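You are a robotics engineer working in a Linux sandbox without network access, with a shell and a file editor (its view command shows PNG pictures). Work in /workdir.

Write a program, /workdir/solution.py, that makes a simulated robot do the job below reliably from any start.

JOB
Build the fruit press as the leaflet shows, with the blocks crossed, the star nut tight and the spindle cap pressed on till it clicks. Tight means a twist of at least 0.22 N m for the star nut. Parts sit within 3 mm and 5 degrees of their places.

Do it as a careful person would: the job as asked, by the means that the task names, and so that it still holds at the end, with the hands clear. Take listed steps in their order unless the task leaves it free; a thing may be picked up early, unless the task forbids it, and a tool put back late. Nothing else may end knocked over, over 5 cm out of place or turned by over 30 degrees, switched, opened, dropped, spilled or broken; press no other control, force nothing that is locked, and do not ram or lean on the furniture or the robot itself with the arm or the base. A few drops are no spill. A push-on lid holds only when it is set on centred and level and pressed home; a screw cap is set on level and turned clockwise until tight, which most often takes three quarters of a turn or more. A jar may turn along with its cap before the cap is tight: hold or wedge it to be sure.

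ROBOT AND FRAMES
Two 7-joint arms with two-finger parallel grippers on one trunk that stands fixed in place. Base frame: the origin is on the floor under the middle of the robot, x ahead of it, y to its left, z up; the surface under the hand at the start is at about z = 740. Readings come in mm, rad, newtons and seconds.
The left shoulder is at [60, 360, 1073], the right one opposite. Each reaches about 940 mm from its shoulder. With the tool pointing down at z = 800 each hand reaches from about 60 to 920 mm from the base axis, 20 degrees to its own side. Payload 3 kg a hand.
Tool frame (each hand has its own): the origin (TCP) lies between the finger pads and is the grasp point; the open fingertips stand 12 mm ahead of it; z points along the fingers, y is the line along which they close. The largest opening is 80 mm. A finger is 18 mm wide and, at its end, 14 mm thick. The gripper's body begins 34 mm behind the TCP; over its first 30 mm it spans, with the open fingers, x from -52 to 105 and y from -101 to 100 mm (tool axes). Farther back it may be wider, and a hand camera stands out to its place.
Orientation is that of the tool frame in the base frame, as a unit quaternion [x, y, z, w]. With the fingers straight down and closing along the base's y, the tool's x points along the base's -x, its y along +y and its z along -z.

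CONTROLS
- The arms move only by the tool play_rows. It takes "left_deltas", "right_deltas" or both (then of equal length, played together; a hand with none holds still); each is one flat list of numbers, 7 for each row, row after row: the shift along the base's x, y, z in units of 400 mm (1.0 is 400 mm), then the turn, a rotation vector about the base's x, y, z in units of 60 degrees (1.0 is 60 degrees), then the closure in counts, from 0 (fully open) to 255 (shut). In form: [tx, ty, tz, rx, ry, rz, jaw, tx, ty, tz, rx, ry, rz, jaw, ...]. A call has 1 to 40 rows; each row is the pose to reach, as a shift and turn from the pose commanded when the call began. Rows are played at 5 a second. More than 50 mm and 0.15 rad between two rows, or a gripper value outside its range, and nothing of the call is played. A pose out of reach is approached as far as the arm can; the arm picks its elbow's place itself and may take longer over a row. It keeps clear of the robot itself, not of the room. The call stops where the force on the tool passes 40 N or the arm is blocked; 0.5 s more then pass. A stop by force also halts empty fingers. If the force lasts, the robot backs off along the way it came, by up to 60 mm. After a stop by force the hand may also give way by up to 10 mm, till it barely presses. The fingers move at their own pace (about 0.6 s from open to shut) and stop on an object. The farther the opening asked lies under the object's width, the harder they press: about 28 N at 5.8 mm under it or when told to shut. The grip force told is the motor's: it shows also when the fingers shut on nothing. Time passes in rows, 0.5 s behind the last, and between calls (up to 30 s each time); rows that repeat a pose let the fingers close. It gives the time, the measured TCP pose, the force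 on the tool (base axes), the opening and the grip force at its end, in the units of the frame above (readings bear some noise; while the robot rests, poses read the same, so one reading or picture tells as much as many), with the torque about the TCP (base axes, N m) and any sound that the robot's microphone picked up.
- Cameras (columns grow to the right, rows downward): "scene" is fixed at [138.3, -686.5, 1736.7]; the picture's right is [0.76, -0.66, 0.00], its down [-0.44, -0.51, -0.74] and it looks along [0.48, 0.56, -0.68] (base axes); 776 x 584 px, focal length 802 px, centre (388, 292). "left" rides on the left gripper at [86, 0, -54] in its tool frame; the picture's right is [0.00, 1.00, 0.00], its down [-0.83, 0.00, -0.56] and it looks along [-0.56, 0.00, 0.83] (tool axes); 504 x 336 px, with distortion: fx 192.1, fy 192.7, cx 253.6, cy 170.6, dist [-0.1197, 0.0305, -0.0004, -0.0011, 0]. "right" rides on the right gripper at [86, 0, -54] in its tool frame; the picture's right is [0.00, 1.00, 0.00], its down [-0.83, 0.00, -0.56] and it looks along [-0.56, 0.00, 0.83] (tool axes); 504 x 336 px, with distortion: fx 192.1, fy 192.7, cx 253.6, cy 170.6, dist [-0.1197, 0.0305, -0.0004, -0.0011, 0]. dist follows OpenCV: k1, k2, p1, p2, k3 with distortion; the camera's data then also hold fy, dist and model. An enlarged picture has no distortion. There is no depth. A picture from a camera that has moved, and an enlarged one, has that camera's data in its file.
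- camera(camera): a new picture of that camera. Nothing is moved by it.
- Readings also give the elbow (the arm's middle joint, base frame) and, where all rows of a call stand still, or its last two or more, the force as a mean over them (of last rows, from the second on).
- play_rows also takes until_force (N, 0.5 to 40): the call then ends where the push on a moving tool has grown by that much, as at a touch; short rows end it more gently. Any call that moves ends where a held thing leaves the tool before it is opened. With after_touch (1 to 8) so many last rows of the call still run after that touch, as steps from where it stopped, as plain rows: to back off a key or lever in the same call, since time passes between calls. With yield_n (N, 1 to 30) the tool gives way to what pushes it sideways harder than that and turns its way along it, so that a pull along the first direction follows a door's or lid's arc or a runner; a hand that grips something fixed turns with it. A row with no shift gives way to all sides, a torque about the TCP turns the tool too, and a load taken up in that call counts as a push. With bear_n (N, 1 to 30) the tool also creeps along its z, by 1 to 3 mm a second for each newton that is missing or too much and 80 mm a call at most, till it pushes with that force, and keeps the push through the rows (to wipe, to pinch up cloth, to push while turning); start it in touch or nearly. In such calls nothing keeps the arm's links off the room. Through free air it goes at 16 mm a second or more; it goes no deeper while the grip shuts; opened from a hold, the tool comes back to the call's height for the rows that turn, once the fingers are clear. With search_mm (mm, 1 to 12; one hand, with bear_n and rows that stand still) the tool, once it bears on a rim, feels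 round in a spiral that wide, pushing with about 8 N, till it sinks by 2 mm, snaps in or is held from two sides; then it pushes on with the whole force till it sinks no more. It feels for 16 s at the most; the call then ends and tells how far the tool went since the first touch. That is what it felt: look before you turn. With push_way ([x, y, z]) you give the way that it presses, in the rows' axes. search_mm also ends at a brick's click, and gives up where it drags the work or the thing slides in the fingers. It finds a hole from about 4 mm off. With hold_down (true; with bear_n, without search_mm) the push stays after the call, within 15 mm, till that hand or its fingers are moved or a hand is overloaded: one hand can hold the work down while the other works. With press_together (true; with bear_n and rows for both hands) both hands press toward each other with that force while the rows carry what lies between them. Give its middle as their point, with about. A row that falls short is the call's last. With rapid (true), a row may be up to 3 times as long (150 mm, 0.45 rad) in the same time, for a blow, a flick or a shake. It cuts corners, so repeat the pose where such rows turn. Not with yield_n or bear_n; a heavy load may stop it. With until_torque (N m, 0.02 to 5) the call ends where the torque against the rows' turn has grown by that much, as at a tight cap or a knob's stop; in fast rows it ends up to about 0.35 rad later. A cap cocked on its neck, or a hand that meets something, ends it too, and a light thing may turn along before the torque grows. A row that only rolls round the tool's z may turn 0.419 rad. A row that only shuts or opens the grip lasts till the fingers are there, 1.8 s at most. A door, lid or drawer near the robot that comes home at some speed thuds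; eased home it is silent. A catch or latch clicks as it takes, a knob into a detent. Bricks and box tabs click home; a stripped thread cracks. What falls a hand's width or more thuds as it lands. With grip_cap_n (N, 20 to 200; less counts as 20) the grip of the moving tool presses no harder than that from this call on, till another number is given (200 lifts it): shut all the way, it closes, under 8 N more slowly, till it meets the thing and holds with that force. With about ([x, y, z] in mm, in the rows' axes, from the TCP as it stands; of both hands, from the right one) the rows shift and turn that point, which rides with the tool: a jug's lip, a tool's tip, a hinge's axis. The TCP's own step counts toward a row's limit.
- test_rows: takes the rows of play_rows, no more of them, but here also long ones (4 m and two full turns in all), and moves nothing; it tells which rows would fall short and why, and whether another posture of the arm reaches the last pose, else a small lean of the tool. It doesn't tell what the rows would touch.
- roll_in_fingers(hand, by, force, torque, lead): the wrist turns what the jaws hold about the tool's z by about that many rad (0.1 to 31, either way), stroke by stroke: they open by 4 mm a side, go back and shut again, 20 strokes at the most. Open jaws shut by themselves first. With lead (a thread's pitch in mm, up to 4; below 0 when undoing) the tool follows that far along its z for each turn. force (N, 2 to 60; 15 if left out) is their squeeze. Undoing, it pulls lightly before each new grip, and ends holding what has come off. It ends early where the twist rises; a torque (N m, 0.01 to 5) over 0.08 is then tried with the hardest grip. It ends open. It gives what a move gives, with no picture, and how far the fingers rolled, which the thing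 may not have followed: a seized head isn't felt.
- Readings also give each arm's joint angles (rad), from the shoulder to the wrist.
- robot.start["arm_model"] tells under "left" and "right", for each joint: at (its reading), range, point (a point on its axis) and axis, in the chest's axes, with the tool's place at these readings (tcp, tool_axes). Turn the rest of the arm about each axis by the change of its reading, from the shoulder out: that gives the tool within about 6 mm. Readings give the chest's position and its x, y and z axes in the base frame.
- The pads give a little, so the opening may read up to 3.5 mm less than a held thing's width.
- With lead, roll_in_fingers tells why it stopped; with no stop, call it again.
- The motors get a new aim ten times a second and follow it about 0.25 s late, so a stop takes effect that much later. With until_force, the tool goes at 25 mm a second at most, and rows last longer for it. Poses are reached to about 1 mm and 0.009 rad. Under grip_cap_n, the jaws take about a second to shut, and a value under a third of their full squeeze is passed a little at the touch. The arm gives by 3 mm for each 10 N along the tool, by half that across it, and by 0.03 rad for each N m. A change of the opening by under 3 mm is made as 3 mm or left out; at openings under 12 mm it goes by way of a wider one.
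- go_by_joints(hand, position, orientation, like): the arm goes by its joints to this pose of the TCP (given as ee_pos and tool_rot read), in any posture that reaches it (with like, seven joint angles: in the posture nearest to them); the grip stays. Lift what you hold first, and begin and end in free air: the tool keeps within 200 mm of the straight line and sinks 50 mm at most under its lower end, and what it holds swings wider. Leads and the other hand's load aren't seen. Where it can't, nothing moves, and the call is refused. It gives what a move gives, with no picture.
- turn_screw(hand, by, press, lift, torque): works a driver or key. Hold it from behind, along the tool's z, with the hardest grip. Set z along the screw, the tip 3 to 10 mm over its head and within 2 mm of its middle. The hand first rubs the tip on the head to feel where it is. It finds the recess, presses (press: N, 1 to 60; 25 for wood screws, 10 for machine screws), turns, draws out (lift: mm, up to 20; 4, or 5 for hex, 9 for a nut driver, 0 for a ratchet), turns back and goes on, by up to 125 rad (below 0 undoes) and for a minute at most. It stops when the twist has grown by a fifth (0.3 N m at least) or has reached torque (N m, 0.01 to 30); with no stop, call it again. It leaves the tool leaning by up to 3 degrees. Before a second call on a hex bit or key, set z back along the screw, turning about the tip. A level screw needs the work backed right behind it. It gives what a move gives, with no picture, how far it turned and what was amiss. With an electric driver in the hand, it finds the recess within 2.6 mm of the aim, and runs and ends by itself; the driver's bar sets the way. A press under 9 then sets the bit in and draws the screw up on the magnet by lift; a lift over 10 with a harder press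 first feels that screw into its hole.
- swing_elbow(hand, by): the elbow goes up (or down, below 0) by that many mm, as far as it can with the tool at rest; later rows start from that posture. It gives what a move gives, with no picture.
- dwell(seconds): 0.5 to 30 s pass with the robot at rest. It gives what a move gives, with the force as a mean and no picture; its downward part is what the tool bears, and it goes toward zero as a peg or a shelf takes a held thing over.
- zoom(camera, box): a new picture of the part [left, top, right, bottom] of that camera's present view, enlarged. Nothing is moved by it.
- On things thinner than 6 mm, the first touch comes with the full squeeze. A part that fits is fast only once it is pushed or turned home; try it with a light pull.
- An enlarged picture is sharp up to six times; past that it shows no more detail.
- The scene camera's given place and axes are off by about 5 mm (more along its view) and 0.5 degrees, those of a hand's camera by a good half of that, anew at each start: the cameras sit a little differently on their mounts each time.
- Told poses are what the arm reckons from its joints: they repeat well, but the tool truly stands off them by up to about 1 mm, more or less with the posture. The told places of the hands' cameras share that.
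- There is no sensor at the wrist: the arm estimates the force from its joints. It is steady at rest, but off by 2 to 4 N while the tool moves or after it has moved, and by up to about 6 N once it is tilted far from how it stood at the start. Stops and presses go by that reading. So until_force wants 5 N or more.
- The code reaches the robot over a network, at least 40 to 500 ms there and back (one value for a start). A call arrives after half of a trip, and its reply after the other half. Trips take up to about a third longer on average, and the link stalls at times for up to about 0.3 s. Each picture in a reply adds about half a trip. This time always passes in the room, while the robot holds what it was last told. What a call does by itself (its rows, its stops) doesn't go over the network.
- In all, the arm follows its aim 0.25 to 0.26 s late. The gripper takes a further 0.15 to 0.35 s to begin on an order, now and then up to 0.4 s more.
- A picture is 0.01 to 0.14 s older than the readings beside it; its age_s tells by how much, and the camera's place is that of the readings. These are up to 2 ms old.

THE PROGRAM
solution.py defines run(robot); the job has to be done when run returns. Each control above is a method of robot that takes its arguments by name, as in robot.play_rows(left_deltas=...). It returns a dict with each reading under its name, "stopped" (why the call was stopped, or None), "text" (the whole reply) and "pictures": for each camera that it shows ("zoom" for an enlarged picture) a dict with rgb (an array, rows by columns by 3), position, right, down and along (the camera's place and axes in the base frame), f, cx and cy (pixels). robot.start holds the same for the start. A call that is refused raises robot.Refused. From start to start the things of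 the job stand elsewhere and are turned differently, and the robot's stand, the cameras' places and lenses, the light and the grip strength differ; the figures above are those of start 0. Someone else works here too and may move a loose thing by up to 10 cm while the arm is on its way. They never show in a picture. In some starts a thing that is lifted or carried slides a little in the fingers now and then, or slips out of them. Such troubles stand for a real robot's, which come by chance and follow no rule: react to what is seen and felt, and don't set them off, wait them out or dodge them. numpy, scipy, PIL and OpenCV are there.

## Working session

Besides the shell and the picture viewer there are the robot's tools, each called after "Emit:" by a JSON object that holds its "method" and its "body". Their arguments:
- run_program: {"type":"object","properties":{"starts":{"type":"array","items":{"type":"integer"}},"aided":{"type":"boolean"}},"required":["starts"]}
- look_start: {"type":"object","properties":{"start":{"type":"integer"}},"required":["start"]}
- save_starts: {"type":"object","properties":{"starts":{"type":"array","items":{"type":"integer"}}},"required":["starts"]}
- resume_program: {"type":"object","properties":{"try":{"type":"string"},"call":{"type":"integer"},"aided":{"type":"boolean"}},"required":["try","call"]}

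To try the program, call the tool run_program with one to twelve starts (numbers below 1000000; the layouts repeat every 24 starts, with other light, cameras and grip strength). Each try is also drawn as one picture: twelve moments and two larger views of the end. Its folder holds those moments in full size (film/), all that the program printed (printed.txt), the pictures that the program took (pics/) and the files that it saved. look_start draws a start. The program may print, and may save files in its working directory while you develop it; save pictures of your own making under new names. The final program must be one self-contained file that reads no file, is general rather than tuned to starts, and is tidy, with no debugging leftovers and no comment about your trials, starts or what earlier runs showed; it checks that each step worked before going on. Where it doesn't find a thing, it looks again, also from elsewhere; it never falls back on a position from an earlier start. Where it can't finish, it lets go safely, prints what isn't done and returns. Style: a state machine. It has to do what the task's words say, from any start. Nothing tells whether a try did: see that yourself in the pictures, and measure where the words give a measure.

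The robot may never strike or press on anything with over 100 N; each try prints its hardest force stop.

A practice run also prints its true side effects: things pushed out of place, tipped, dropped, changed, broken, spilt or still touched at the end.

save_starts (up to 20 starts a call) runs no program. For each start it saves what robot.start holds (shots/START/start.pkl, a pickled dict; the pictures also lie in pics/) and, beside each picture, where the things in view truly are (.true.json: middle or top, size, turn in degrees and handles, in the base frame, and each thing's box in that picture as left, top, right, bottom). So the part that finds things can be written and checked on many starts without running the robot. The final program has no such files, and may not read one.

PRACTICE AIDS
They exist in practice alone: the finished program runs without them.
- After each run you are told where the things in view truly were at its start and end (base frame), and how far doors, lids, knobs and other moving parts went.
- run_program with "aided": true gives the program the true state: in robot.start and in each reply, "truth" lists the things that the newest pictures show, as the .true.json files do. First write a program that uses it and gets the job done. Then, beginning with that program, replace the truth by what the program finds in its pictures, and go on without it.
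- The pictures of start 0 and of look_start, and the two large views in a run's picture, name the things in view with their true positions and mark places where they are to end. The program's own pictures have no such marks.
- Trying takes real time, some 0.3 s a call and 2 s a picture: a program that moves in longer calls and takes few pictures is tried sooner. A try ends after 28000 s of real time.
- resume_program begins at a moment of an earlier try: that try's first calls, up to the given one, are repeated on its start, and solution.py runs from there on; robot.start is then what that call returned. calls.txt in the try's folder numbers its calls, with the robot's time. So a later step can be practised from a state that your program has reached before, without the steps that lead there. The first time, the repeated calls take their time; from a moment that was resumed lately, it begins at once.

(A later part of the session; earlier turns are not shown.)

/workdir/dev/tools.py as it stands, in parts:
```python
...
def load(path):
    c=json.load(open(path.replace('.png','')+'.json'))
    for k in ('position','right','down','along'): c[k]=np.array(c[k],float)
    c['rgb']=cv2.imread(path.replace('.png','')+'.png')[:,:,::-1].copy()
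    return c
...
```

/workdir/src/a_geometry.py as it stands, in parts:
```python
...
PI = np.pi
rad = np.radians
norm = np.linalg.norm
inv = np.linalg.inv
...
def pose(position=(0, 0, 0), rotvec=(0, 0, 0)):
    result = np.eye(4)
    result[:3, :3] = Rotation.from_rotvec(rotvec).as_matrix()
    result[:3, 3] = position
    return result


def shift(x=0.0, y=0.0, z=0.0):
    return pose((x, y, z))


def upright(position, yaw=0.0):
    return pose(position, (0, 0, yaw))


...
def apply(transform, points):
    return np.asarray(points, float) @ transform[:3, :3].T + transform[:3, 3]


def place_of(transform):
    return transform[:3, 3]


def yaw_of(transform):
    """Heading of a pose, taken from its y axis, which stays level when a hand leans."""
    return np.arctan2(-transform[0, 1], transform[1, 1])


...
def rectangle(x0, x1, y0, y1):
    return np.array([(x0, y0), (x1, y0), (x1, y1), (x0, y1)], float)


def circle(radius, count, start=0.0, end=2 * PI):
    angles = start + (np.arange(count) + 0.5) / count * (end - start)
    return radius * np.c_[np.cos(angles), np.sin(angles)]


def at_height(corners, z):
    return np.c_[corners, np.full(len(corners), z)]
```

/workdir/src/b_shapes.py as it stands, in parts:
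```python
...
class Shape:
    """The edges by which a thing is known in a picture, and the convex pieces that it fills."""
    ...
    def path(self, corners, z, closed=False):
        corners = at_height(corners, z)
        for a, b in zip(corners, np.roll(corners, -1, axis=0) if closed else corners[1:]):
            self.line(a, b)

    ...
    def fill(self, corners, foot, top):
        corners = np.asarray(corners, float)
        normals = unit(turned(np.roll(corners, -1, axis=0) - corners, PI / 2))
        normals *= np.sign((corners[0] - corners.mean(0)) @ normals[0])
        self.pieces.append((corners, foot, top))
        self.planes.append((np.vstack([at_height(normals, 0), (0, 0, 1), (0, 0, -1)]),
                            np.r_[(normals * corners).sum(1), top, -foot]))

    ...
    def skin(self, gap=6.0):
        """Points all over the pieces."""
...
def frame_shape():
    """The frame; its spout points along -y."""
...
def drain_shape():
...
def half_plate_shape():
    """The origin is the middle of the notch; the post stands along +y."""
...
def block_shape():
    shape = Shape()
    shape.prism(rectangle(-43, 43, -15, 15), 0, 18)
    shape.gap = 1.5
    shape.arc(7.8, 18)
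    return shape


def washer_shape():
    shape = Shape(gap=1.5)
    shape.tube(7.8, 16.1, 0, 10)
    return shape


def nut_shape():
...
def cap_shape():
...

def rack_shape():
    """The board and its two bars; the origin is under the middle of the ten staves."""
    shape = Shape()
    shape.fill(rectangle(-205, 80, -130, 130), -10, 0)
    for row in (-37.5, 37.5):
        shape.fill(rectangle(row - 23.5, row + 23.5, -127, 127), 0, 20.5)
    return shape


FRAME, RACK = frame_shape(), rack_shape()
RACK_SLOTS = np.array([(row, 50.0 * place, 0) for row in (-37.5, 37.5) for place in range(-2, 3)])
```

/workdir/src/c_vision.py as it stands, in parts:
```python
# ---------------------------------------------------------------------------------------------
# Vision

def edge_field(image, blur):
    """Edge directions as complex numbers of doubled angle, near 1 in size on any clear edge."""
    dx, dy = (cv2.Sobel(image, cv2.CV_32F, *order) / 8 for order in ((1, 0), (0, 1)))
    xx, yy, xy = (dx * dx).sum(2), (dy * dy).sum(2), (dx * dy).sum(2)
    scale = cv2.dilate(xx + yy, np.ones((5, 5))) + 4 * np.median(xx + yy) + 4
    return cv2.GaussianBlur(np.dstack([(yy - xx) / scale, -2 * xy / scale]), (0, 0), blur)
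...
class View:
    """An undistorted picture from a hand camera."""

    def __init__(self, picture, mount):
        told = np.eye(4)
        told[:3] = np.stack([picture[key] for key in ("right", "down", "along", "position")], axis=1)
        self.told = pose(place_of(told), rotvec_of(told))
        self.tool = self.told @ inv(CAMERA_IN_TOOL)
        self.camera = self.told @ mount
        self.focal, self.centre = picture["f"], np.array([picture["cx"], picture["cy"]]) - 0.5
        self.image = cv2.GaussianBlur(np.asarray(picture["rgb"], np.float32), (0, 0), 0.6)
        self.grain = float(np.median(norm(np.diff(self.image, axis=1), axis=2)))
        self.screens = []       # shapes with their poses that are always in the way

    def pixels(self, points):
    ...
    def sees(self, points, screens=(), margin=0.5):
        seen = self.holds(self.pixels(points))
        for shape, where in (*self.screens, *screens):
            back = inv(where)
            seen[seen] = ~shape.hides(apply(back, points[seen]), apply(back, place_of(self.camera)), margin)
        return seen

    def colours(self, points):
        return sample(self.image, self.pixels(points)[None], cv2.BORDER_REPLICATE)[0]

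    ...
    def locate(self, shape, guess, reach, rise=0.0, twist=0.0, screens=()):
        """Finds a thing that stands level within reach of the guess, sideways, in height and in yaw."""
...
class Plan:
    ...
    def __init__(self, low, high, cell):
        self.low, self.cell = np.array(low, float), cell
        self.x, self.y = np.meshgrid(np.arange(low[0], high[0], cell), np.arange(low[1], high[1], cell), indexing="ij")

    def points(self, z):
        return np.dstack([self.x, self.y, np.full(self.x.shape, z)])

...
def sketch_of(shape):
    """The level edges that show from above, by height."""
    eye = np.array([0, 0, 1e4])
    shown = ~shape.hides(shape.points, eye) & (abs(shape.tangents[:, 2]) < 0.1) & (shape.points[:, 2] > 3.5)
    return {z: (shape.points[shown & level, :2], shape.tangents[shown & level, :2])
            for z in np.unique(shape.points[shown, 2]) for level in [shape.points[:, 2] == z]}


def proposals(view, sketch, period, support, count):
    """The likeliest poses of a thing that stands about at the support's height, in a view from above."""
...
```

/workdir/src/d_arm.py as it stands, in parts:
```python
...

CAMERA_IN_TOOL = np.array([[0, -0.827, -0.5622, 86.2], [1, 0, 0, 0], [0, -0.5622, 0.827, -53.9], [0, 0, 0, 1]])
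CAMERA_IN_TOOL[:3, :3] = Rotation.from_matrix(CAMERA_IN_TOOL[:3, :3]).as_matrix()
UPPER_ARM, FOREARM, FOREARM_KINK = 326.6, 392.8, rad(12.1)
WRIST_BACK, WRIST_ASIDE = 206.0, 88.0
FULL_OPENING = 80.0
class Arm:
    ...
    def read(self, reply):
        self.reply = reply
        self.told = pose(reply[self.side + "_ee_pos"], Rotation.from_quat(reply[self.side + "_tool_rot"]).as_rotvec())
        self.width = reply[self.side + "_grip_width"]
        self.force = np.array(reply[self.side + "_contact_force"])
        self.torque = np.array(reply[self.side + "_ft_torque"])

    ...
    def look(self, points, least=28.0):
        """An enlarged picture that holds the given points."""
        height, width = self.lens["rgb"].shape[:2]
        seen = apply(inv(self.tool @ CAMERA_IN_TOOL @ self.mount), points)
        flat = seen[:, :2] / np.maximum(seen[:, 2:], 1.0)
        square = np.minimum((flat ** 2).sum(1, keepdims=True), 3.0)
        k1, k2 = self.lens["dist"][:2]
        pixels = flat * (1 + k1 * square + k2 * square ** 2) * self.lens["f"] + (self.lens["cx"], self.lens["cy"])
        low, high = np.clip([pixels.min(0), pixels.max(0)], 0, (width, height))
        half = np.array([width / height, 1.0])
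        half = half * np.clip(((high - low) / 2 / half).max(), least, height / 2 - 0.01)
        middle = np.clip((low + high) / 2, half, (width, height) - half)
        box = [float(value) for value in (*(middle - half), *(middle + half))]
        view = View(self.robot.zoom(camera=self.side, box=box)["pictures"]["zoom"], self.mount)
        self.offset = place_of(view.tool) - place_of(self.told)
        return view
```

View /workdir/dev/m.png

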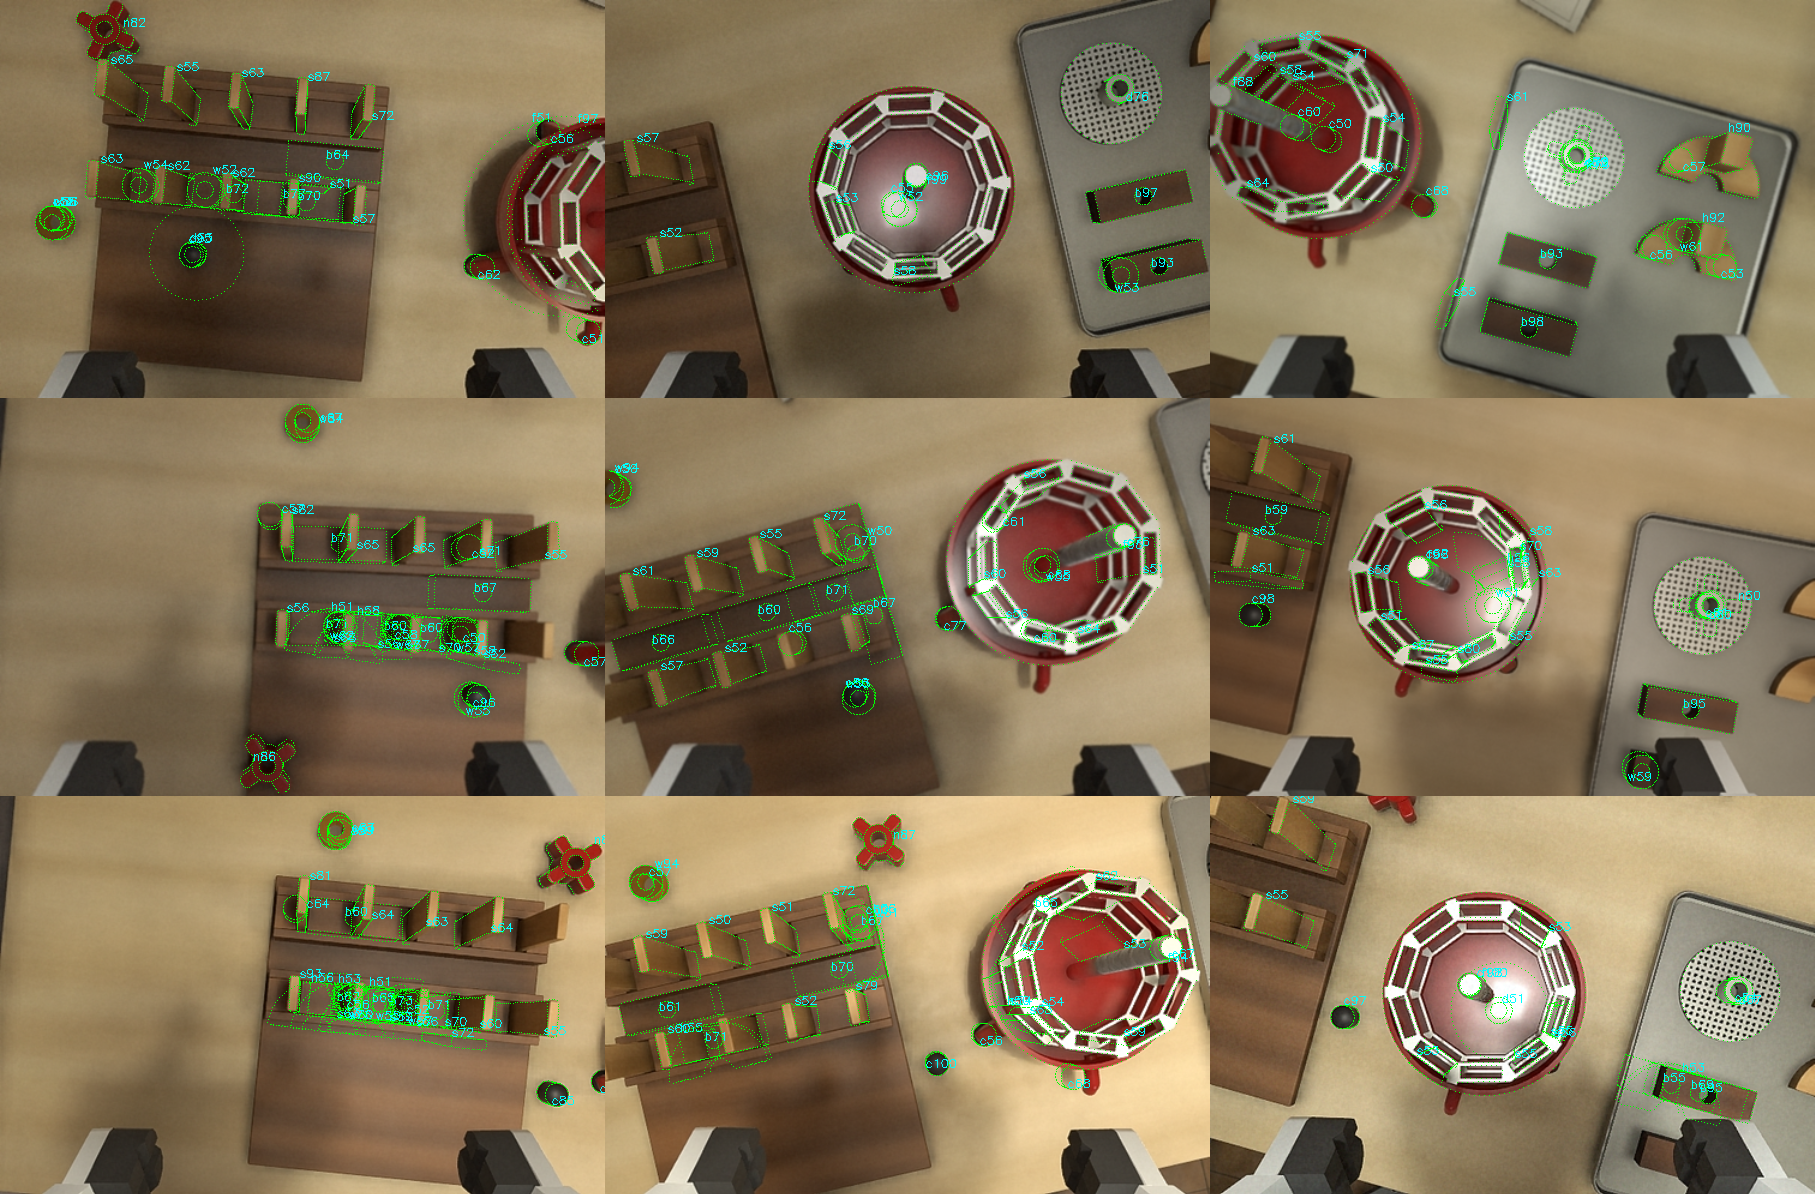

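```bash
cd /workdir; python3 - <<'EOF'
s=open('src/b_shapes.py').read()
a=s.index('def rack_shape():')
s=s[:a]+'''def rack_shape():
    """The board and its two bars; the origin is under the middle of the ten staves."""
    shape = Shape(gap=8.0)
    board = rectangle(-204, 79, -129, 129)
    shape.path(board, 0, closed=True)
    shape.fill(board, -10, 0)
    for row in (-37.5, 37.5):
        bar = rectangle(row - 23, row + 23, -126, 126)
        shape.path(bar, 20, closed=True)
        shape.fill(bar, 0, 20)
    return shape


def palm_shape():
    """The gripper's body from the side: its x and y are the tool's x and z."""
    shape = Shape()
    flank = np.array([(17, -34), (20, -48), (25, -85), (27, -108)])
    shape.fill([*flank, *(flank[::-1] * (-1, 1))], -101, 101)
    shape.fill(rectangle(-52, -20, -83, -46), -17, 17)
    return shape


def bracket_shape():
    """The hand camera on its bracket and the wrist, in the palm's axes."""
    shape = Shape()
    shape.fill([(75, -62), (96, -50), (110, -70), (90, -84)], -22, 22)
    shape.fill([(25, -93), (82, -70), (88, -84), (25, -108)], -15, 15)
    shape.fill(rectangle(-45, 45, -260, -110), -40, 40)
    return shape


def finger_shape():
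    """A finger: its x leads away from the pad's face, its y is the tool's z."""
    shape = Shape()
    shape.fill([(0, 12), (14.5, 12), (26.5, -23), (26.5, -34), (0, -34)], -9.3, 9.3)
    return shape


FRAME, RACK = frame_shape(), rack_shape()
PALM, BRACKET, FINGER = palm_shape(), bracket_shape(), finger_shape()
RACK_SLOTS = [shift(row, 50.0 * place) for row in (-37.5, 37.5) for place in range(-2, 3)]
PALM_IN_TOOL = pose(rotvec=(PI / 2, 0, 0))
BODY_SKIN = apply(PALM_IN_TOOL, np.vstack([PALM.skin(), BRACKET.skin(10.0)]))
FINGER_SKIN = FINGER.skin(4.0)


def fingers_at(width):
    finger = shift(y=width / 2) @ pose(rotvec=np.full(3, 2 * PI / 3 / np.sqrt(3)))
    return finger, upright((0, 0, 0), PI) @ finger


def hand_skin(width):
    return np.vstack([BODY_SKIN, *(apply(finger, FINGER_SKIN) for finger in fingers_at(width))])


'''
open('src/b_shapes.py','w').write(s)

s=open('src/c_vision.py').read()
s=s.replace('''    def __init__(self, picture, mount):
''','''    def __init__(self, picture, mount, width):
''').replace('''        self.screens = []       # shapes with their poses that are always in the way
''','''        self.screens = [(PALM, self.tool @ PALM_IN_TOOL), *((FINGER, self.tool @ at) for at in fingers_at(width))]
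''').replace('''        self.tool = self.told @ inv(CAMERA_IN_TOOL)
''','''        self.picture, self.width = picture, width
        self.tool = self.told @ inv(CAMERA_IN_TOOL)
''').replace('''# Vision

''','''# Vision

CAMERA_IN_TOOL = pose((86.2, 0, -53.9), Rotation.from_euler("ZX", (PI / 2, 0)).as_rotvec())
CAMERA_IN_TOOL[:3, :3] = Rotation.from_euler("YZ", (-rad(34.21), PI / 2)).as_matrix()


''').replace('''CAMERA_IN_TOOL = pose((86.2, 0, -53.9), Rotation.from_euler("ZX", (PI / 2, 0)).as_rotvec())
CAMERA_IN_TOOL[:3, :3] = Rotation.from_euler("YZ", (-rad(34.21), PI / 2)).as_matrix()
''','''CAMERA_IN_TOOL = pose((86.2, 0, -53.9), (0, -rad(34.21), 0)) @ upright((0, 0, 0), PI / 2)
''').replace('''(shape.points[:, 2] > 3.5)''','''((shape.points[:, 2] > 3.5) | (shape is RACK))''')
open('src/c_vision.py','w').write(s)

s=open('src/d_arm.py').read()
a=s.index('CAMERA_IN_TOOL = np.array');b=s.index('WRIST_BACK,')
s=s[:a]+s[b:]
s=s.replace('["zoom"], self.mount)','["zoom"], self.mount, self.width)')
open('src/d_arm.py','w').write(s)
EOF
cat > dev/v3.py <<'EOF'
import pickle,sys,time
for f in 'a_geometry b_shapes c_vision d_arm'.split(): exec(open(f'/workdir/src/{f}.py').read())
print(CAMERA_IN_TOOL.round(4))
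K=dict(frame=(FRAME,PI/5,2,0,[(60,0,60),(0,60,60),(-60,0,60),(0,-60,60)]),rack=(RACK,2*PI,2,10,[(-100,0,0)]),drain=(drain_shape(),0,3,4,at_height(np.vstack([circle(r,20) for r in (20,27,34,41)]),4)),half=(half_plate_shape(),2*PI,4,4,at_height([(30,8),(-30,8),(25,25),(-25,25)],12)),block=(block_shape(),PI,5,4,at_height([(x,y) for x in (-35,-20,20,35) for y in (-7,7)],18)),washer=(washer_shape(),0,5,5,at_height(circle(12,12),10)),nut=(nut_shape(),PI/2,3,5,at_height(np.vstack([circle(r,4,-PI/4,7*PI/4) for r in (11,17,23)]),17)),cap=(cap_shape(),0,8,5,at_height(circle(6,8),15)))
out=[]
for s in range(12):
    L=pickle.load(open(f'/workdir/runs/009_start{s}/log.pkl','rb'))
    for i,(_,p) in enumerate(L):
        v=View(p,np.eye(4),80)
        for k,(sh,per,n,sup,spots) in K.items():
            if k=='rack' and i>2: continue
            for g in proposals(v,sketch_of(sh),per,740+sup,n):
                r=v.locate(sh,g,4,8,.08 if per else 0)
                c=v.colours(apply(r.pose,spots));share=v.sees(apply(r.pose,sh.points)).mean()
                out.append((s,i,k,r.score,share,place_of(r.pose),yaw_of(r.pose),np.median(c,0),c.mean(1).std(),np.median(v.image.reshape(-1,3),0)))
pickle.dump(out,open('/workdir/dev/det.pkl','wb'))
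EOF
export OMP_NUM_THREADS=1 OPENBLAS_NUM_THREADS=1; time python3 dev/v3.py
cat > dev/v4.py <<'EOF'
import pickle,numpy as np
np.set_printoptions(suppress=True,linewidth=200)
out=pickle.load(open('/workdir/dev/det.pkl','rb'))
for k,n in dict(frame=1,rack=1,drain=1,half=2,block=2,washer=1,nut=1,cap=1).items():
    print(k)
    for s in range(12):
        c=sorted([o for o in out if o[0]==s and o[2]==k and o[4]>.75],key=lambda o:-o[3]);ch=[]
        for o in c:
            if all(np.linalg.norm(o[5][:2]-q[5][:2])>25 for q in ch): ch.append(o)
        print(' ',s,' | '.join('%d %s %s s%d'%(o[3]*100,o[5].astype(int),o[7].astype(int),o[8])+(' y%.0f'%np.degrees(o[6]) if k=='rack' else '') for o in ch[n-1:n+1]))
EOF
python3 dev/v4.py
```

```text
[[  0.      -0.827   -0.5622  86.2   ]
 [  1.       0.       0.       0.    ]
 [  0.      -0.5622   0.827  -53.9   ]
 [  0.       0.       0.       1.    ]]
frame
  0 99 [749  89 741] [125 116 110] s60 | 31 [759  62 733] [90 83 68] s32
  1 98 [742 120 742] [135 130 129] s52 | 19 [ 685 -239  729] [203 197 184] s39
  2 96 [743 -16 727] [110  94  85] s65 | 22 [ 765 -270  740] [167 157 142] s36
  3 96 [730 -49 736] [177 155 142] s38 | 41 [730 -14 730] [133  70  51] s70
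  4 95 [732 108 745] [157 143 141] s28 | 17 [ 721 -244  730] [192 187 173] s11
  5 97 [752 -28 736] [138 128 119] s39
  6 99 [755 181 737] [128 115 102] s42 | 19 [754 -40 730] [203 200 182] s24
  7 97 [740  61 733] [231 223 210] s26 | 27 [738  99 730] [137 101  87] s22
  8 95 [752  50 737] [128 124 128] s67 | 17 [ 720 -195  731] [127 122 124] s64
  9 98 [739 -47 737] [161 149 138] s56 | 45 [732 -21 749] [131  54  43] s29
  10 99 [743  18 739] [107  88  77] s74 | 26 [ 684 -316  730] [112  96  81] s25
  11 97 [751  49 729] [151 141 126] s71 | 11 [760 630 747] [139 114  82] s9
rack
  0 69 [783 387 752] [64 47 31] s0 y0
  1 67 [765 388 755] [67 51 38] s0 y-3
  2 80 [760 247 746] [116  91  73] s0 y3 | 54 [761 214 747] [53 37 23] s0 y3
  3 82 [783 242 739] [105  79  58] s0 y-0 | 58 [783 208 738] [79 52 34] s0 y0
  4 70 [783 390 758] [67 49 36] s0 y0 | 40 [658 389 752] [73 55 41] s0 y180
  5 77 [781 239 747] [104  90  75] s0 y-0 | 63 [781 210 747] [68 52 38] s0 y-0
  6 77 [783 441 747] [84 58 39] s0 y-0 | 28 [762  26 750] [132 121 102] s0 y88
  7 73 [782 342 743] [100  77  58] s0 y0 | 47 [721   5 746] [186 166 152] s0 y-90
  8 75 [782 335 749] [82 65 52] s0 y-0 | 38 [717   0 752] [227 224 216] s0 y-90
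  9 76 [782 235 741] [91 63 42] s0 y-0 | 64 [782 202 740] [83 58 39] s0 y-0
  10 83 [751 291 743] [86 66 50] s0 y-1 | 54 [751 199 743] [66 47 32] s0 y-0
  11 81 [752 338 750] [69 48 34] s0 y2 | 44 [716 338 750] [182 134  85] s0 y-178
drain
  0 83 [ 799 -113  745] [181 184 174] s28 | 55 [768  80 730] [133  95  92] s39
  1 71 [ 805 -109  748] [154 156 148] s22 | 62 [751 134 741] [175 143 147] s42
  2 80 [ 790 -249  734] [167 159 143] s19 | 43 [746 -25 764] [130  63  57] s26
  3 78 [ 807 -255  743] [194 181 161] s23 | 58 [731 -32 739] [138  93  82] s37
  4 85 [ 792 -103  754] [165 166 157] s16 | 60 [736 116 736] [177 147 144] s35
  5 78 [ 806 -258  743] [165 164 153] s29 | 52 [750 -44 757] [114  47  44] s32
  6 74 [814 -36 743] [149 139 123] s28 | 51 [756 185 757] [136  73  66] s24
  7 79 [ 802 -148  745] [185 177 155] s39 | 51 [742  69 758] [139  51  42] s40
  8 83 [ 809 -159  743] [167 171 175] s22 | 48 [753  56 762] [123  54  56] s25
  9 67 [ 806 -266  746] [170 169 155] s57 | 51 [730 -60 734] [200 170 162] s42
  10 90 [ 800 -186  744] [141 141 133] s20 | 52 [741   7 751] [144  83  76] s24
  11 77 [ 814 -151  747] [143 133 116] s23 | 44 [768  -5 737] [139  68  61] s28
half
  0 90 [ 807 -242  739] [154 123  76] s7 | 52 [773 460 737] [54 41 29] s23
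  1 95 [ 731 -238  742] [202 159 102] s7 | 60 [ 619 -326  735] [116 108  87] s31
  2 90 [ 809 -375  727] [168 129  81] s1 | 58 [692 265 725] [73 55 40] s31
  3 90 [ 805 -383  736] [163 120  69] s4 | 59 [716 248 744] [85 57 36] s17
  4 92 [ 729 -239  749] [177 144 100] s6 | 56 [716 469 758] [58 44 33] s27
  5 86 [ 819 -386  736] [135 107  66] s2 | 54 [739 374 754] [94 80 66] s9
  6 94 [ 736 -164  738] [156 115  66] s5 | 59 [750 183 757] [149  93  83] s35
  7 92 [ 728 -278  737] [164 123  71] s5 | 64 [732  63 756] [187 153 138] s24
  8 90 [ 729 -285  738] [159 128  87] s8 | 57 [748  49 741] [188 151 152] s57
  9 93 [ 813 -397  737] [190 153  97] s1 | 57 [774 262 726] [82 59 40] s33
  10 91 [ 820 -311  739] [160 121  75] s2 | 54 [684 364 751] [79 60 45] s19
  11 94 [ 745 -276  731] [168 124  74] s4 | 60 [826 332 741] [85 57 35] s27
block
  0 97 [ 699 -116  746] [76 53 39] s1 | 77 [745 339 753] [84 69 54] s6
  1 97 [ 635 -113  744] [70 49 38] s6 | 68 [728 399 762] [80 57 33] s39
  2 95 [ 691 -257  734] [104  78  65] s4 | 71 [798 300 744] [96 74 58] s7
  3 96 [ 642 -243  741] [85 57 41] s9 | 78 [744 294 745] [85 63 46] s6
  4 98 [ 625 -122  748] [69 47 35] s2 | 69 [745 351 768] [48 28 11] s4
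  5 97 [ 642 -264  741] [68 50 39] s7 | 73 [744 291 747] [93 80 69] s5
  6 97 [648 -34 744] [104  80  64] s12 | 81 [744 389 760] [91 67 48] s6
  7 91 [ 636 -147  741] [96 67 48] s4 | 81 [743 294 751] [126 101  78] s6
  8 90 [ 643 -150  737] [99 78 68] s5 | 83 [744 289 759] [109  91  77] s7
  9 97 [ 640 -268  741] [83 63 49] s16 | 82 [744 290 751] [118  92  72] s8
  10 95 [ 639 -194  744] [66 44 30] s3 | 79 [713 294 750] [100  81  65] s9
  11 92 [ 651 -148  732] [98 71 54] s4 | 79 [717 291 759] [122  96  78] s6
washer
  0 100 [704 561 739] [157 118  41] s18 | 73 [ 805 -116  724] [210 213 201] s5
  1 99 [668 282 752] [245 232 129] s18 | 59 [730 433 758] [48 29 11] s9
  2 87 [914 342 738] [120  86  28] s2 | 69 [723 236 758] [56 34 17] s45
  3 98 [555 -16 733] [133  92  28] s3 | 67 [746 125 740] [109  77  53] s11
  4 97 [887 191 743] [131  95  33] s3 | 59 [746 435 762] [42 25 12] s5
  5 65 [744 233 767] [57 39 22] s42 | 62 [745 329 754] [50 37 22] s13
  6 61 [ 767 -164  741] [87 61 32] s37 | 60 [712 -27 742] [93 67 51] s2
  7 100 [584 219 739] [229 173  58] s8 | 62 [743 255 757] [121  88  49] s26
  8 99 [674 230 752] [254 254 174] s7 | 63 [744 230 766] [71 44 22] s57
  9 94 [910 315 731] [116  79  25] s1 | 61 [825 122 734] [139 103  73] s13
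  10 97 [665 508 733] [106  75  24] s1 | 64 [712 234 757] [66 42 23] s52
  11 94 [872 416 736] [125  87  29] s3 | 61 [720 229 757] [72 42 21] s61
nut
  0 83 [889 529 735] [107  20  14] s1 | 54 [ 801 -106  730] [190 192 181] s31
  1 49 [ 808 -117  736] [158 161 152] s26 | 47 [755 141 732] [163 126 128] s37
  2 86 [589 346 745] [93 27 23] s2 | 50 [ 790 -249  737] [164 155 140] s28
  3 85 [897 366 725] [111  21  12] s3 | 59 [ 812 -251  720] [205 188 168] s38
  4 86 [654 557 737] [110  25  21] s0 | 57 [ 798 -123  720] [151 151 142] s29
  5 84 [630 134 737] [141  38  32] s1 | 46 [ 808 -263  733] [166 165 148] s25
  6 85 [625 405 745] [64 13  9] s1 | 44 [818 -43 728] [150 141 125] s34
  7 87 [895 171 729] [139  29  20] s1 | 50 [596 229 762] [198 158  62] s34
  8 86 [896 496 734] [122  26  20] s1 | 66 [ 814 -166  716] [175 179 183] s26
  9 86 [898  86 726] [175  40  29] s2 | 42 [ 810 -274  732] [190 187 172] s26
  10 85 [562  30 727] [138  46  39] s3 | 54 [ 812 -176  720] [202 189 172] s53
  11 83 [872 294 730] [143  29  22] s1 | 51 [ 818 -161  733] [146 136 121] s21
cap
  0 96 [767  79 727] [219 215 215] s0 | 95 [687 422 745] [33 32 30] s3
  1 100 [754 139 711] [237 239 241] s0 | 95 [866 483 731] [29 27 28] s16
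  2 98 [667 166 733] [32 29 26] s12 | 83 [754  31 706] [244 236 225] s1
  3 98 [730 -31 725] [233 225 220] s0 | 73 [ 738 -342  753] [167 126  77] s3
  4 100 [734 116 715] [235 237 238] s0 | 96 [831 233 747] [36 33 31] s18
  5 97 [772   7 707] [254 254 254] s0 | 87 [621 412 738] [41 44 44] s5
  6 90 [580 284 731] [26 23 19] s3 | 81 [779 254 711] [233 221 201] s3
  7 89 [586 435 744] [25 22 18] s3 | 89 [750  24 699] [254 254 254] s0
  8 92 [918 384 741] [34 33 31] s18 | 89 [776  -4 715] [254 254 254] s0
  9 100 [675  79 726] [50 46 41] s4 | 100 [747 -24 718] [252 254 253] s0
  10 93 [644 451 727] [43 41 39] s4 | 83 [690 -49 722] [122  44  31] s18
  11 96 [664 399 737] [43 39 35] s3 | 87 [768 -11 717] [254 254 254] s0
real	3m18.537s
user	3m15.363s
sys	0m5.510s
```

```bash
cd /workdir; ls; ls src dev runs; wc -l src/*; cat src/a_geometry.py src/b_shapes.py
```

```text
dev
pics
runs
shots
solution.py
src
start0
dev:
base.py
det.pkl
e1.py
e2.py
e3.py
e4.py
g1.pkl
g1.py
g2.pkl
g2.py
g3.py
g4.pkl
g4.py
g5.py
g6.py
gfit.py
leaf.png
m.png
m2.png
mont.py
stitch.py
tools.py
v1.py
v2.py
v3.py
v4.py
x1.py
x2.py

runs:
002_start0
003_start4
004_start4
005_start3
006_start1
007_start6
008_start6
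009_start0
009_start1
009_start10
009_start11
009_start2
009_start3
009_start4
009_start5
009_start6
009_start7
009_start8
009_start9
010_start3
011_start3

src:
a_geometry.py
b_shapes.py
c_vision.py
d_arm.py
   88 src/a_geometry.py
  265 src/b_shapes.py
  211 src/c_vision.py
  124 src/d_arm.py
  688 total
"""Builds the fruit press of the leaflet with two arms and their hand cameras.

Lengths are mm, angles rad unless a name says degrees; a pose is a 4 x 4 matrix in the base frame.
"""
from dataclasses import dataclass, field

import cv2
import numpy as np
from scipy.optimize import least_squares
from scipy.spatial.transform import Rotation

PI = np.pi
rad = np.radians
norm = np.linalg.norm
inv = np.linalg.inv


# ---------------------------------------------------------------------------------------------
# Poses

def pose(position=(0, 0, 0), rotvec=(0, 0, 0)):
    result = np.eye(4)
    result[:3, :3] = Rotation.from_rotvec(rotvec).as_matrix()
    result[:3, 3] = position
    return result


def shift(x=0.0, y=0.0, z=0.0):
    return pose((x, y, z))


def upright(position, yaw=0.0):
    return pose(position, (0, 0, yaw))


def hand_pose(position, yaw=0.0, lean=0.0):
    """Fingers down. At yaw 0 the camera is on the robot's side; a lean over 0 raises the camera."""
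    return upright(position, yaw) @ pose(rotvec=(0, PI + lean, 0))


def apply(transform, points):
    return np.asarray(points, float) @ transform[:3, :3].T + transform[:3, 3]


def place_of(transform):
    return transform[:3, 3]


def yaw_of(transform):
    """Heading of a pose, taken from its y axis, which stays level when a hand leans."""
    return np.arctan2(-transform[0, 1], transform[1, 1])


def rotvec_of(transform):
    return Rotation.from_matrix(transform[:3, :3]).as_rotvec()


def wrap(angle, period=2 * PI):
    return (angle + period / 2) % period - period / 2


def apart(a, b):
    """Distance and angle between two poses."""
    return norm(place_of(a) - place_of(b)), norm(rotvec_of(inv(a) @ b))


def unit(vector):
    return vector / norm(vector, axis=-1, keepdims=True)


def turned(corners, angle):
    c, s = np.cos(angle), np.sin(angle)
    return np.asarray(corners, float) @ [[c, s], [-s, c]]


def rectangle(x0, x1, y0, y1):
    return np.array([(x0, y0), (x1, y0), (x1, y1), (x0, y1)], float)


def circle(radius, count, start=0.0, end=2 * PI):
    angles = start + (np.arange(count) + 0.5) / count * (end - start)
    return radius * np.c_[np.cos(angles), np.sin(angles)]


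def at_height(corners, z):
    return np.c_[corners, np.full(len(corners), z)]


# ---------------------------------------------------------------------------------------------
# Shapes: each part in its own axes, z up from its foot

class Shape:
    """The edges by which a thing is known in a picture, and the convex pieces that it fills."""

    def __init__(self, gap=3.0):
        self.gap = gap
        self.points, self.tangents = np.empty((0, 3)), np.empty((0, 3))
        self.barrels = []       # radius, foot and top of upright cylinders, known by their outline
        self.pieces = []        # corners, foot and top of prisms
        self.planes = []        # the same as normals and offsets

    def add(self, points, tangents):
        self.points = np.vstack([self.points, points])
        self.tangents = np.vstack([self.tangents, np.broadcast_to(tangents, np.shape(points))])

    def line(self, a, b):
        step = np.subtract(b, a)
        count = max(2, round(norm(step) / self.gap))
        self.add(a + np.outer(np.arange(1, count + 1) / (count + 1), step), unit(step))

    def path(self, corners, z, closed=False):
        corners = at_height(corners, z)
        for a, b in zip(corners, np.roll(corners, -1, axis=0) if closed else corners[1:]):
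            self.line(a, b)

    def arc(self, radius, z, start=0.0, end=2 * PI, centre=(0, 0)):
        ways = circle(1.0, max(2, round(radius * (end - start) / self.gap)), start, end)
        self.add(at_height(centre + radius * ways, z), at_height(turned(ways, PI / 2), 0))

    def fill(self, corners, foot, top):
        corners = np.asarray(corners, float)
        normals = unit(turned(np.roll(corners, -1, axis=0) - corners, PI / 2))
        normals *= np.sign((corners[0] - corners.mean(0)) @ normals[0])
        self.pieces.append((corners, foot, top))
        self.planes.append((np.vstack([at_height(normals, 0), (0, 0, 1), (0, 0, -1)]),
                            np.r_[(normals * corners).sum(1), top, -foot]))

    def fill_ring(self, inner, outer, foot, top, count=16, start=0.0, end=2 * PI):
        step = (end - start) / count
        for angle in start + step * np.arange(count):
            a, b = turned((1, 0), angle), turned((1, 0), angle + step)
            near = inner / np.cos(step / 2)
            self.fill([near * a, outer * a, outer * b, near * b], foot, top)

    def prism(self, corners, foot, top):
        for z in (foot, top):
            self.path(corners, z, closed=True)
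        for corner in corners:
            self.line((*corner, foot), (*corner, top))
        self.fill(corners, foot, top)

    def tube(self, inner, outer, foot, top):
        for z in (foot, top):
            self.arc(outer, z)
        self.arc(inner, top)
        self.barrels.append((outer, foot, top))
        self.fill_ring(inner, outer, foot, top)

    def edges(self, eye):
        """Points and tangents of all edges, with the outlines that an eye at this place sees."""
        points, tangents = [self.points], [self.tangents]
        for radius, foot, top in self.barrels:
            heights = np.linspace(foot, top, round((top - foot) / self.gap) + 3)[1:-1]
            if norm(eye[:2]) > 1.5 * radius:
                for sense in (-1, 1):
                    spot = turned(radius * unit(eye[:2]), sense * np.arccos(radius / norm(eye[:2])))
                    points.append(np.c_[np.tile(spot, (len(heights), 1)), heights])
                    tangents.append(np.tile((0.0, 0.0, 1.0), (len(heights), 1)))
        return np.vstack(points), np.vstack(tangents)

    def hides(self, points, eye, margin=-0.25):
        """Which points lie behind or inside this shape, grown by the margin."""
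        hidden = np.zeros(len(points), bool)
        for normals, offsets in self.planes:
            room, rate = offsets + margin - points @ normals.T, (eye - points) @ normals.T
            share = room / np.where(abs(rate) < 1e-9, 1e-9, rate)
            enter = np.where(rate < 0, share, 0.0).max(1)
            hidden |= np.maximum(enter, 0.0) < np.minimum(np.where(rate >= 0, share, 1.0).min(1), 1.0)
        return hidden

    def skin(self, gap=6.0):
        """Points all over the pieces."""
        points = []
        for corners, foot, top in self.pieces:
            rim = np.vstack([np.linspace(a, b, int(norm(b - a) / gap) + 1, endpoint=False)
                             for a, b in zip(corners, np.roll(corners, -1, axis=0))])
            points += [at_height(rim, z) for z in np.linspace(foot, top, int((top - foot) / gap) + 2)]
        return np.vstack(points)

    @property
    def bounds(self):
        """The eight corners of the box round the shape."""
        corners = np.vstack([at_height(corners, z) for corners, *heights in self.pieces for z in heights])
        return np.array(np.meshgrid(*np.c_[corners.min(0), corners.max(0)])).reshape(3, -1).T


FLOOR, RING_TOP, SPINDLE_TOP = 59.5, 113.5, 186.3
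LOWER_RING_TOP, SLOT_RADIUS, PAN_RADIUS, FOOT_RADIUS = 69.3, 56.67, 80.75, 85.0
FEET = np.array([turned((FOOT_RADIUS, 0), rad(angle)) for angle in (90, 210, 330)])
SPOUT = np.array([(0, -reach, 55) for reach in (90, 95, 100, 105)])


def frame_shape():
    """The frame; its spout points along -y."""
    shape, slant = Shape(gap=4.0), np.tan(PI / 10)
    inner, near, far, outer, half = 49.83, 52.17, 61.16, 63.45, 14.6
    for angle in np.arange(10) * PI / 5:
        def side(radius):
            return turned([(radius, -radius * slant), (radius, radius * slant)], angle)
        slot = turned(rectangle(near, far, -half, half), angle)
        shape.path(slot, RING_TOP, closed=True)
        shape.path(side(inner), RING_TOP)
        shape.path(side(outer), RING_TOP)
        for foot, top in ((RING_TOP - 10, RING_TOP), (FLOOR, LOWER_RING_TOP)):
            shape.fill([*side(inner), *side(near)[::-1]], foot, top)
            shape.fill([*side(far), *side(outer)[::-1]], foot, top)
            shape.fill([slot[3], slot[2], *turned(slot[[1, 0]], PI / 5)], foot, top)
    for angle in -PI / 2 + np.arange(5) * 2 * PI / 5:
        shape.fill(turned(rectangle(62, 67.9, -3.9, 3.9), angle), FLOOR, RING_TOP)
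    shape.arc(PAN_RADIUS, 75)
    shape.fill(circle(PAN_RADIUS, 20), 50, FLOOR)
    shape.fill(rectangle(-6, 6, -110, -75), 40, 60)
    for foot in FEET:
        shape.fill(foot + circle(11, 8), 0, 20)
    shape.fill(circle(6.9, 12), FLOOR, SPINDLE_TOP - 1.5)
    shape.barrels.append((7.05, SPINDLE_TOP - 40, SPINDLE_TOP - 3))
    shape.gap = 2.0
    shape.arc(5.5, SPINDLE_TOP)
    return shape


def drain_shape():
    shape = Shape(gap=4.0)
    shape.arc(47, 4)
    shape.fill(circle(47, 24), 0, 4)
    shape.gap = 1.5
    shape.arc(12.5, 19)
    shape.arc(7.7, 19)
    shape.barrels.append((12.5, 4, 19))
    shape.fill_ring(7.7, 12.5, 4, 19)
    return shape


def half_plate_shape():
    """The origin is the middle of the notch; the post stands along +y."""
    shape, outer, notch = Shape(), 47.4, 14.1
    for z in (0, 11.8):
        shape.arc(outer, z, 0.03, PI - 0.03)
        shape.arc(notch, z, 0.1, PI - 0.1)
        for sense in (-1, 1):
            shape.path([(sense * notch, 1.0), (sense * outer, 1.0)], z)
    shape.fill_ring(notch, outer, 0, 11.8, 12, 0.04, PI - 0.04)
    shape.prism(rectangle(-10.6, 10.6, 16.1, 43.6), 11.8, 46)
    return shape


def stave_shape():
    shape = Shape(gap=2.0)
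    quarter = np.array([(14, 2.5), (12.5, 4)])
    corners = np.vstack([quarter, quarter[::-1] * (-1, 1), -quarter, quarter[::-1] * (1, -1)])
    for z in (0, 80):
        shape.path(corners, z, closed=True)
    shape.gap = 4.0
    for corner in corners[abs(corners[:, 1]) > 3]:
        shape.line((*corner, 0), (*corner, 80))
    shape.fill(corners, 0, 80)
    return shape


def block_shape():
    shape = Shape()
    shape.prism(rectangle(-43, 43, -15, 15), 0, 18)
    shape.gap = 1.5
    shape.arc(7.8, 18)
    return shape


def washer_shape():
    shape = Shape(gap=1.5)
    shape.tube(7.8, 16.1, 0, 10)
    return shape


def nut_shape():
    shape, half, reach, bend = Shape(gap=2.0), 6.2, 28.9, 4.5
    shape.tube(7.5, 14.1, 0, 18)
    for angle in np.arange(4) * PI / 2:
        for z in (3, 17):
            shape.path(turned([(reach, bend - half), (reach, half - bend)], angle), z)
            for sense in (-1, 1):
                shape.path(turned([(14, sense * half), (reach - bend, sense * half)], angle), z)
                start = angle + min(0, sense * PI / 2)
                shape.arc(bend, z, start, start + PI / 2, turned((reach - bend, sense * (half - bend)), angle))
        arm = [(10, half), (reach - bend / 2, half), (reach, half - bend / 2)]
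        shape.fill(turned([*arm, *(np.array(arm[::-1]) * (1, -1))], angle), 3, 17)
    return shape


def cap_shape():
    shape = Shape(gap=1.5)
    for z in (0, 14):
        shape.arc(11.1, z)
    shape.barrels.append((11.1, 0, 14))
    shape.fill(circle(11.1, 16), 0, 14)
    shape.fill(circle(6, 8), 14, 17)
    return shape


def rack_shape():
    """The board and its two bars; the origin is under the middle of the ten staves."""
    shape = Shape(gap=8.0)
    board = rectangle(-204, 79, -129, 129)
    shape.path(board, 0, closed=True)
    shape.fill(board, -10, 0)
    for row in (-37.5, 37.5):
        bar = rectangle(row - 23, row + 23, -126, 126)
        shape.path(bar, 20, closed=True)
        shape.fill(bar, 0, 20)
    return shape


def palm_shape():
    """The gripper's body from the side: its x and y are the tool's x and z."""
    shape = Shape()
    flank = np.array([(17, -34), (20, -48), (25, -85), (27, -108)])
    shape.fill([*flank, *(flank[::-1] * (-1, 1))], -101, 101)
    shape.fill(rectangle(-52, -20, -83, -46), -17, 17)
    return shape


def bracket_shape():
    """The hand camera on its bracket and the wrist, in the palm's axes."""
    shape = Shape()
    shape.fill([(75, -62), (96, -50), (110, -70), (90, -84)], -22, 22)
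    shape.fill([(25, -93), (82, -70), (88, -84), (25, -108)], -15, 15)
    shape.fill(rectangle(-45, 45, -260, -110), -40, 40)
    return shape


def finger_shape():
    """A finger: its x leads away from the pad's face, its y is the tool's z."""
    shape = Shape()
    shape.fill([(0, 12), (14.5, 12), (26.5, -23), (26.5, -34), (0, -34)], -9.3, 9.3)
    return shape


FRAME, RACK = frame_shape(), rack_shape()
PALM, BRACKET, FINGER = palm_shape(), bracket_shape(), finger_shape()
RACK_SLOTS = [shift(row, 50.0 * place) for row in (-37.5, 37.5) for place in range(-2, 3)]
PALM_IN_TOOL = pose(rotvec=(PI / 2, 0, 0))
BODY_SKIN = apply(PALM_IN_TOOL, np.vstack([PALM.skin(), BRACKET.skin(10.0)]))
FINGER_SKIN = FINGER.skin(4.0)


def fingers_at(width):
    finger = shift(y=width / 2) @ pose(rotvec=np.full(3, 2 * PI / 3 / np.sqrt(3)))
    return finger, upright((0, 0, 0), PI) @ finger


def hand_skin(width):
    return np.vstack([BODY_SKIN, *(apply(finger, FINGER_SKIN) for finger in fingers_at(width))])
```

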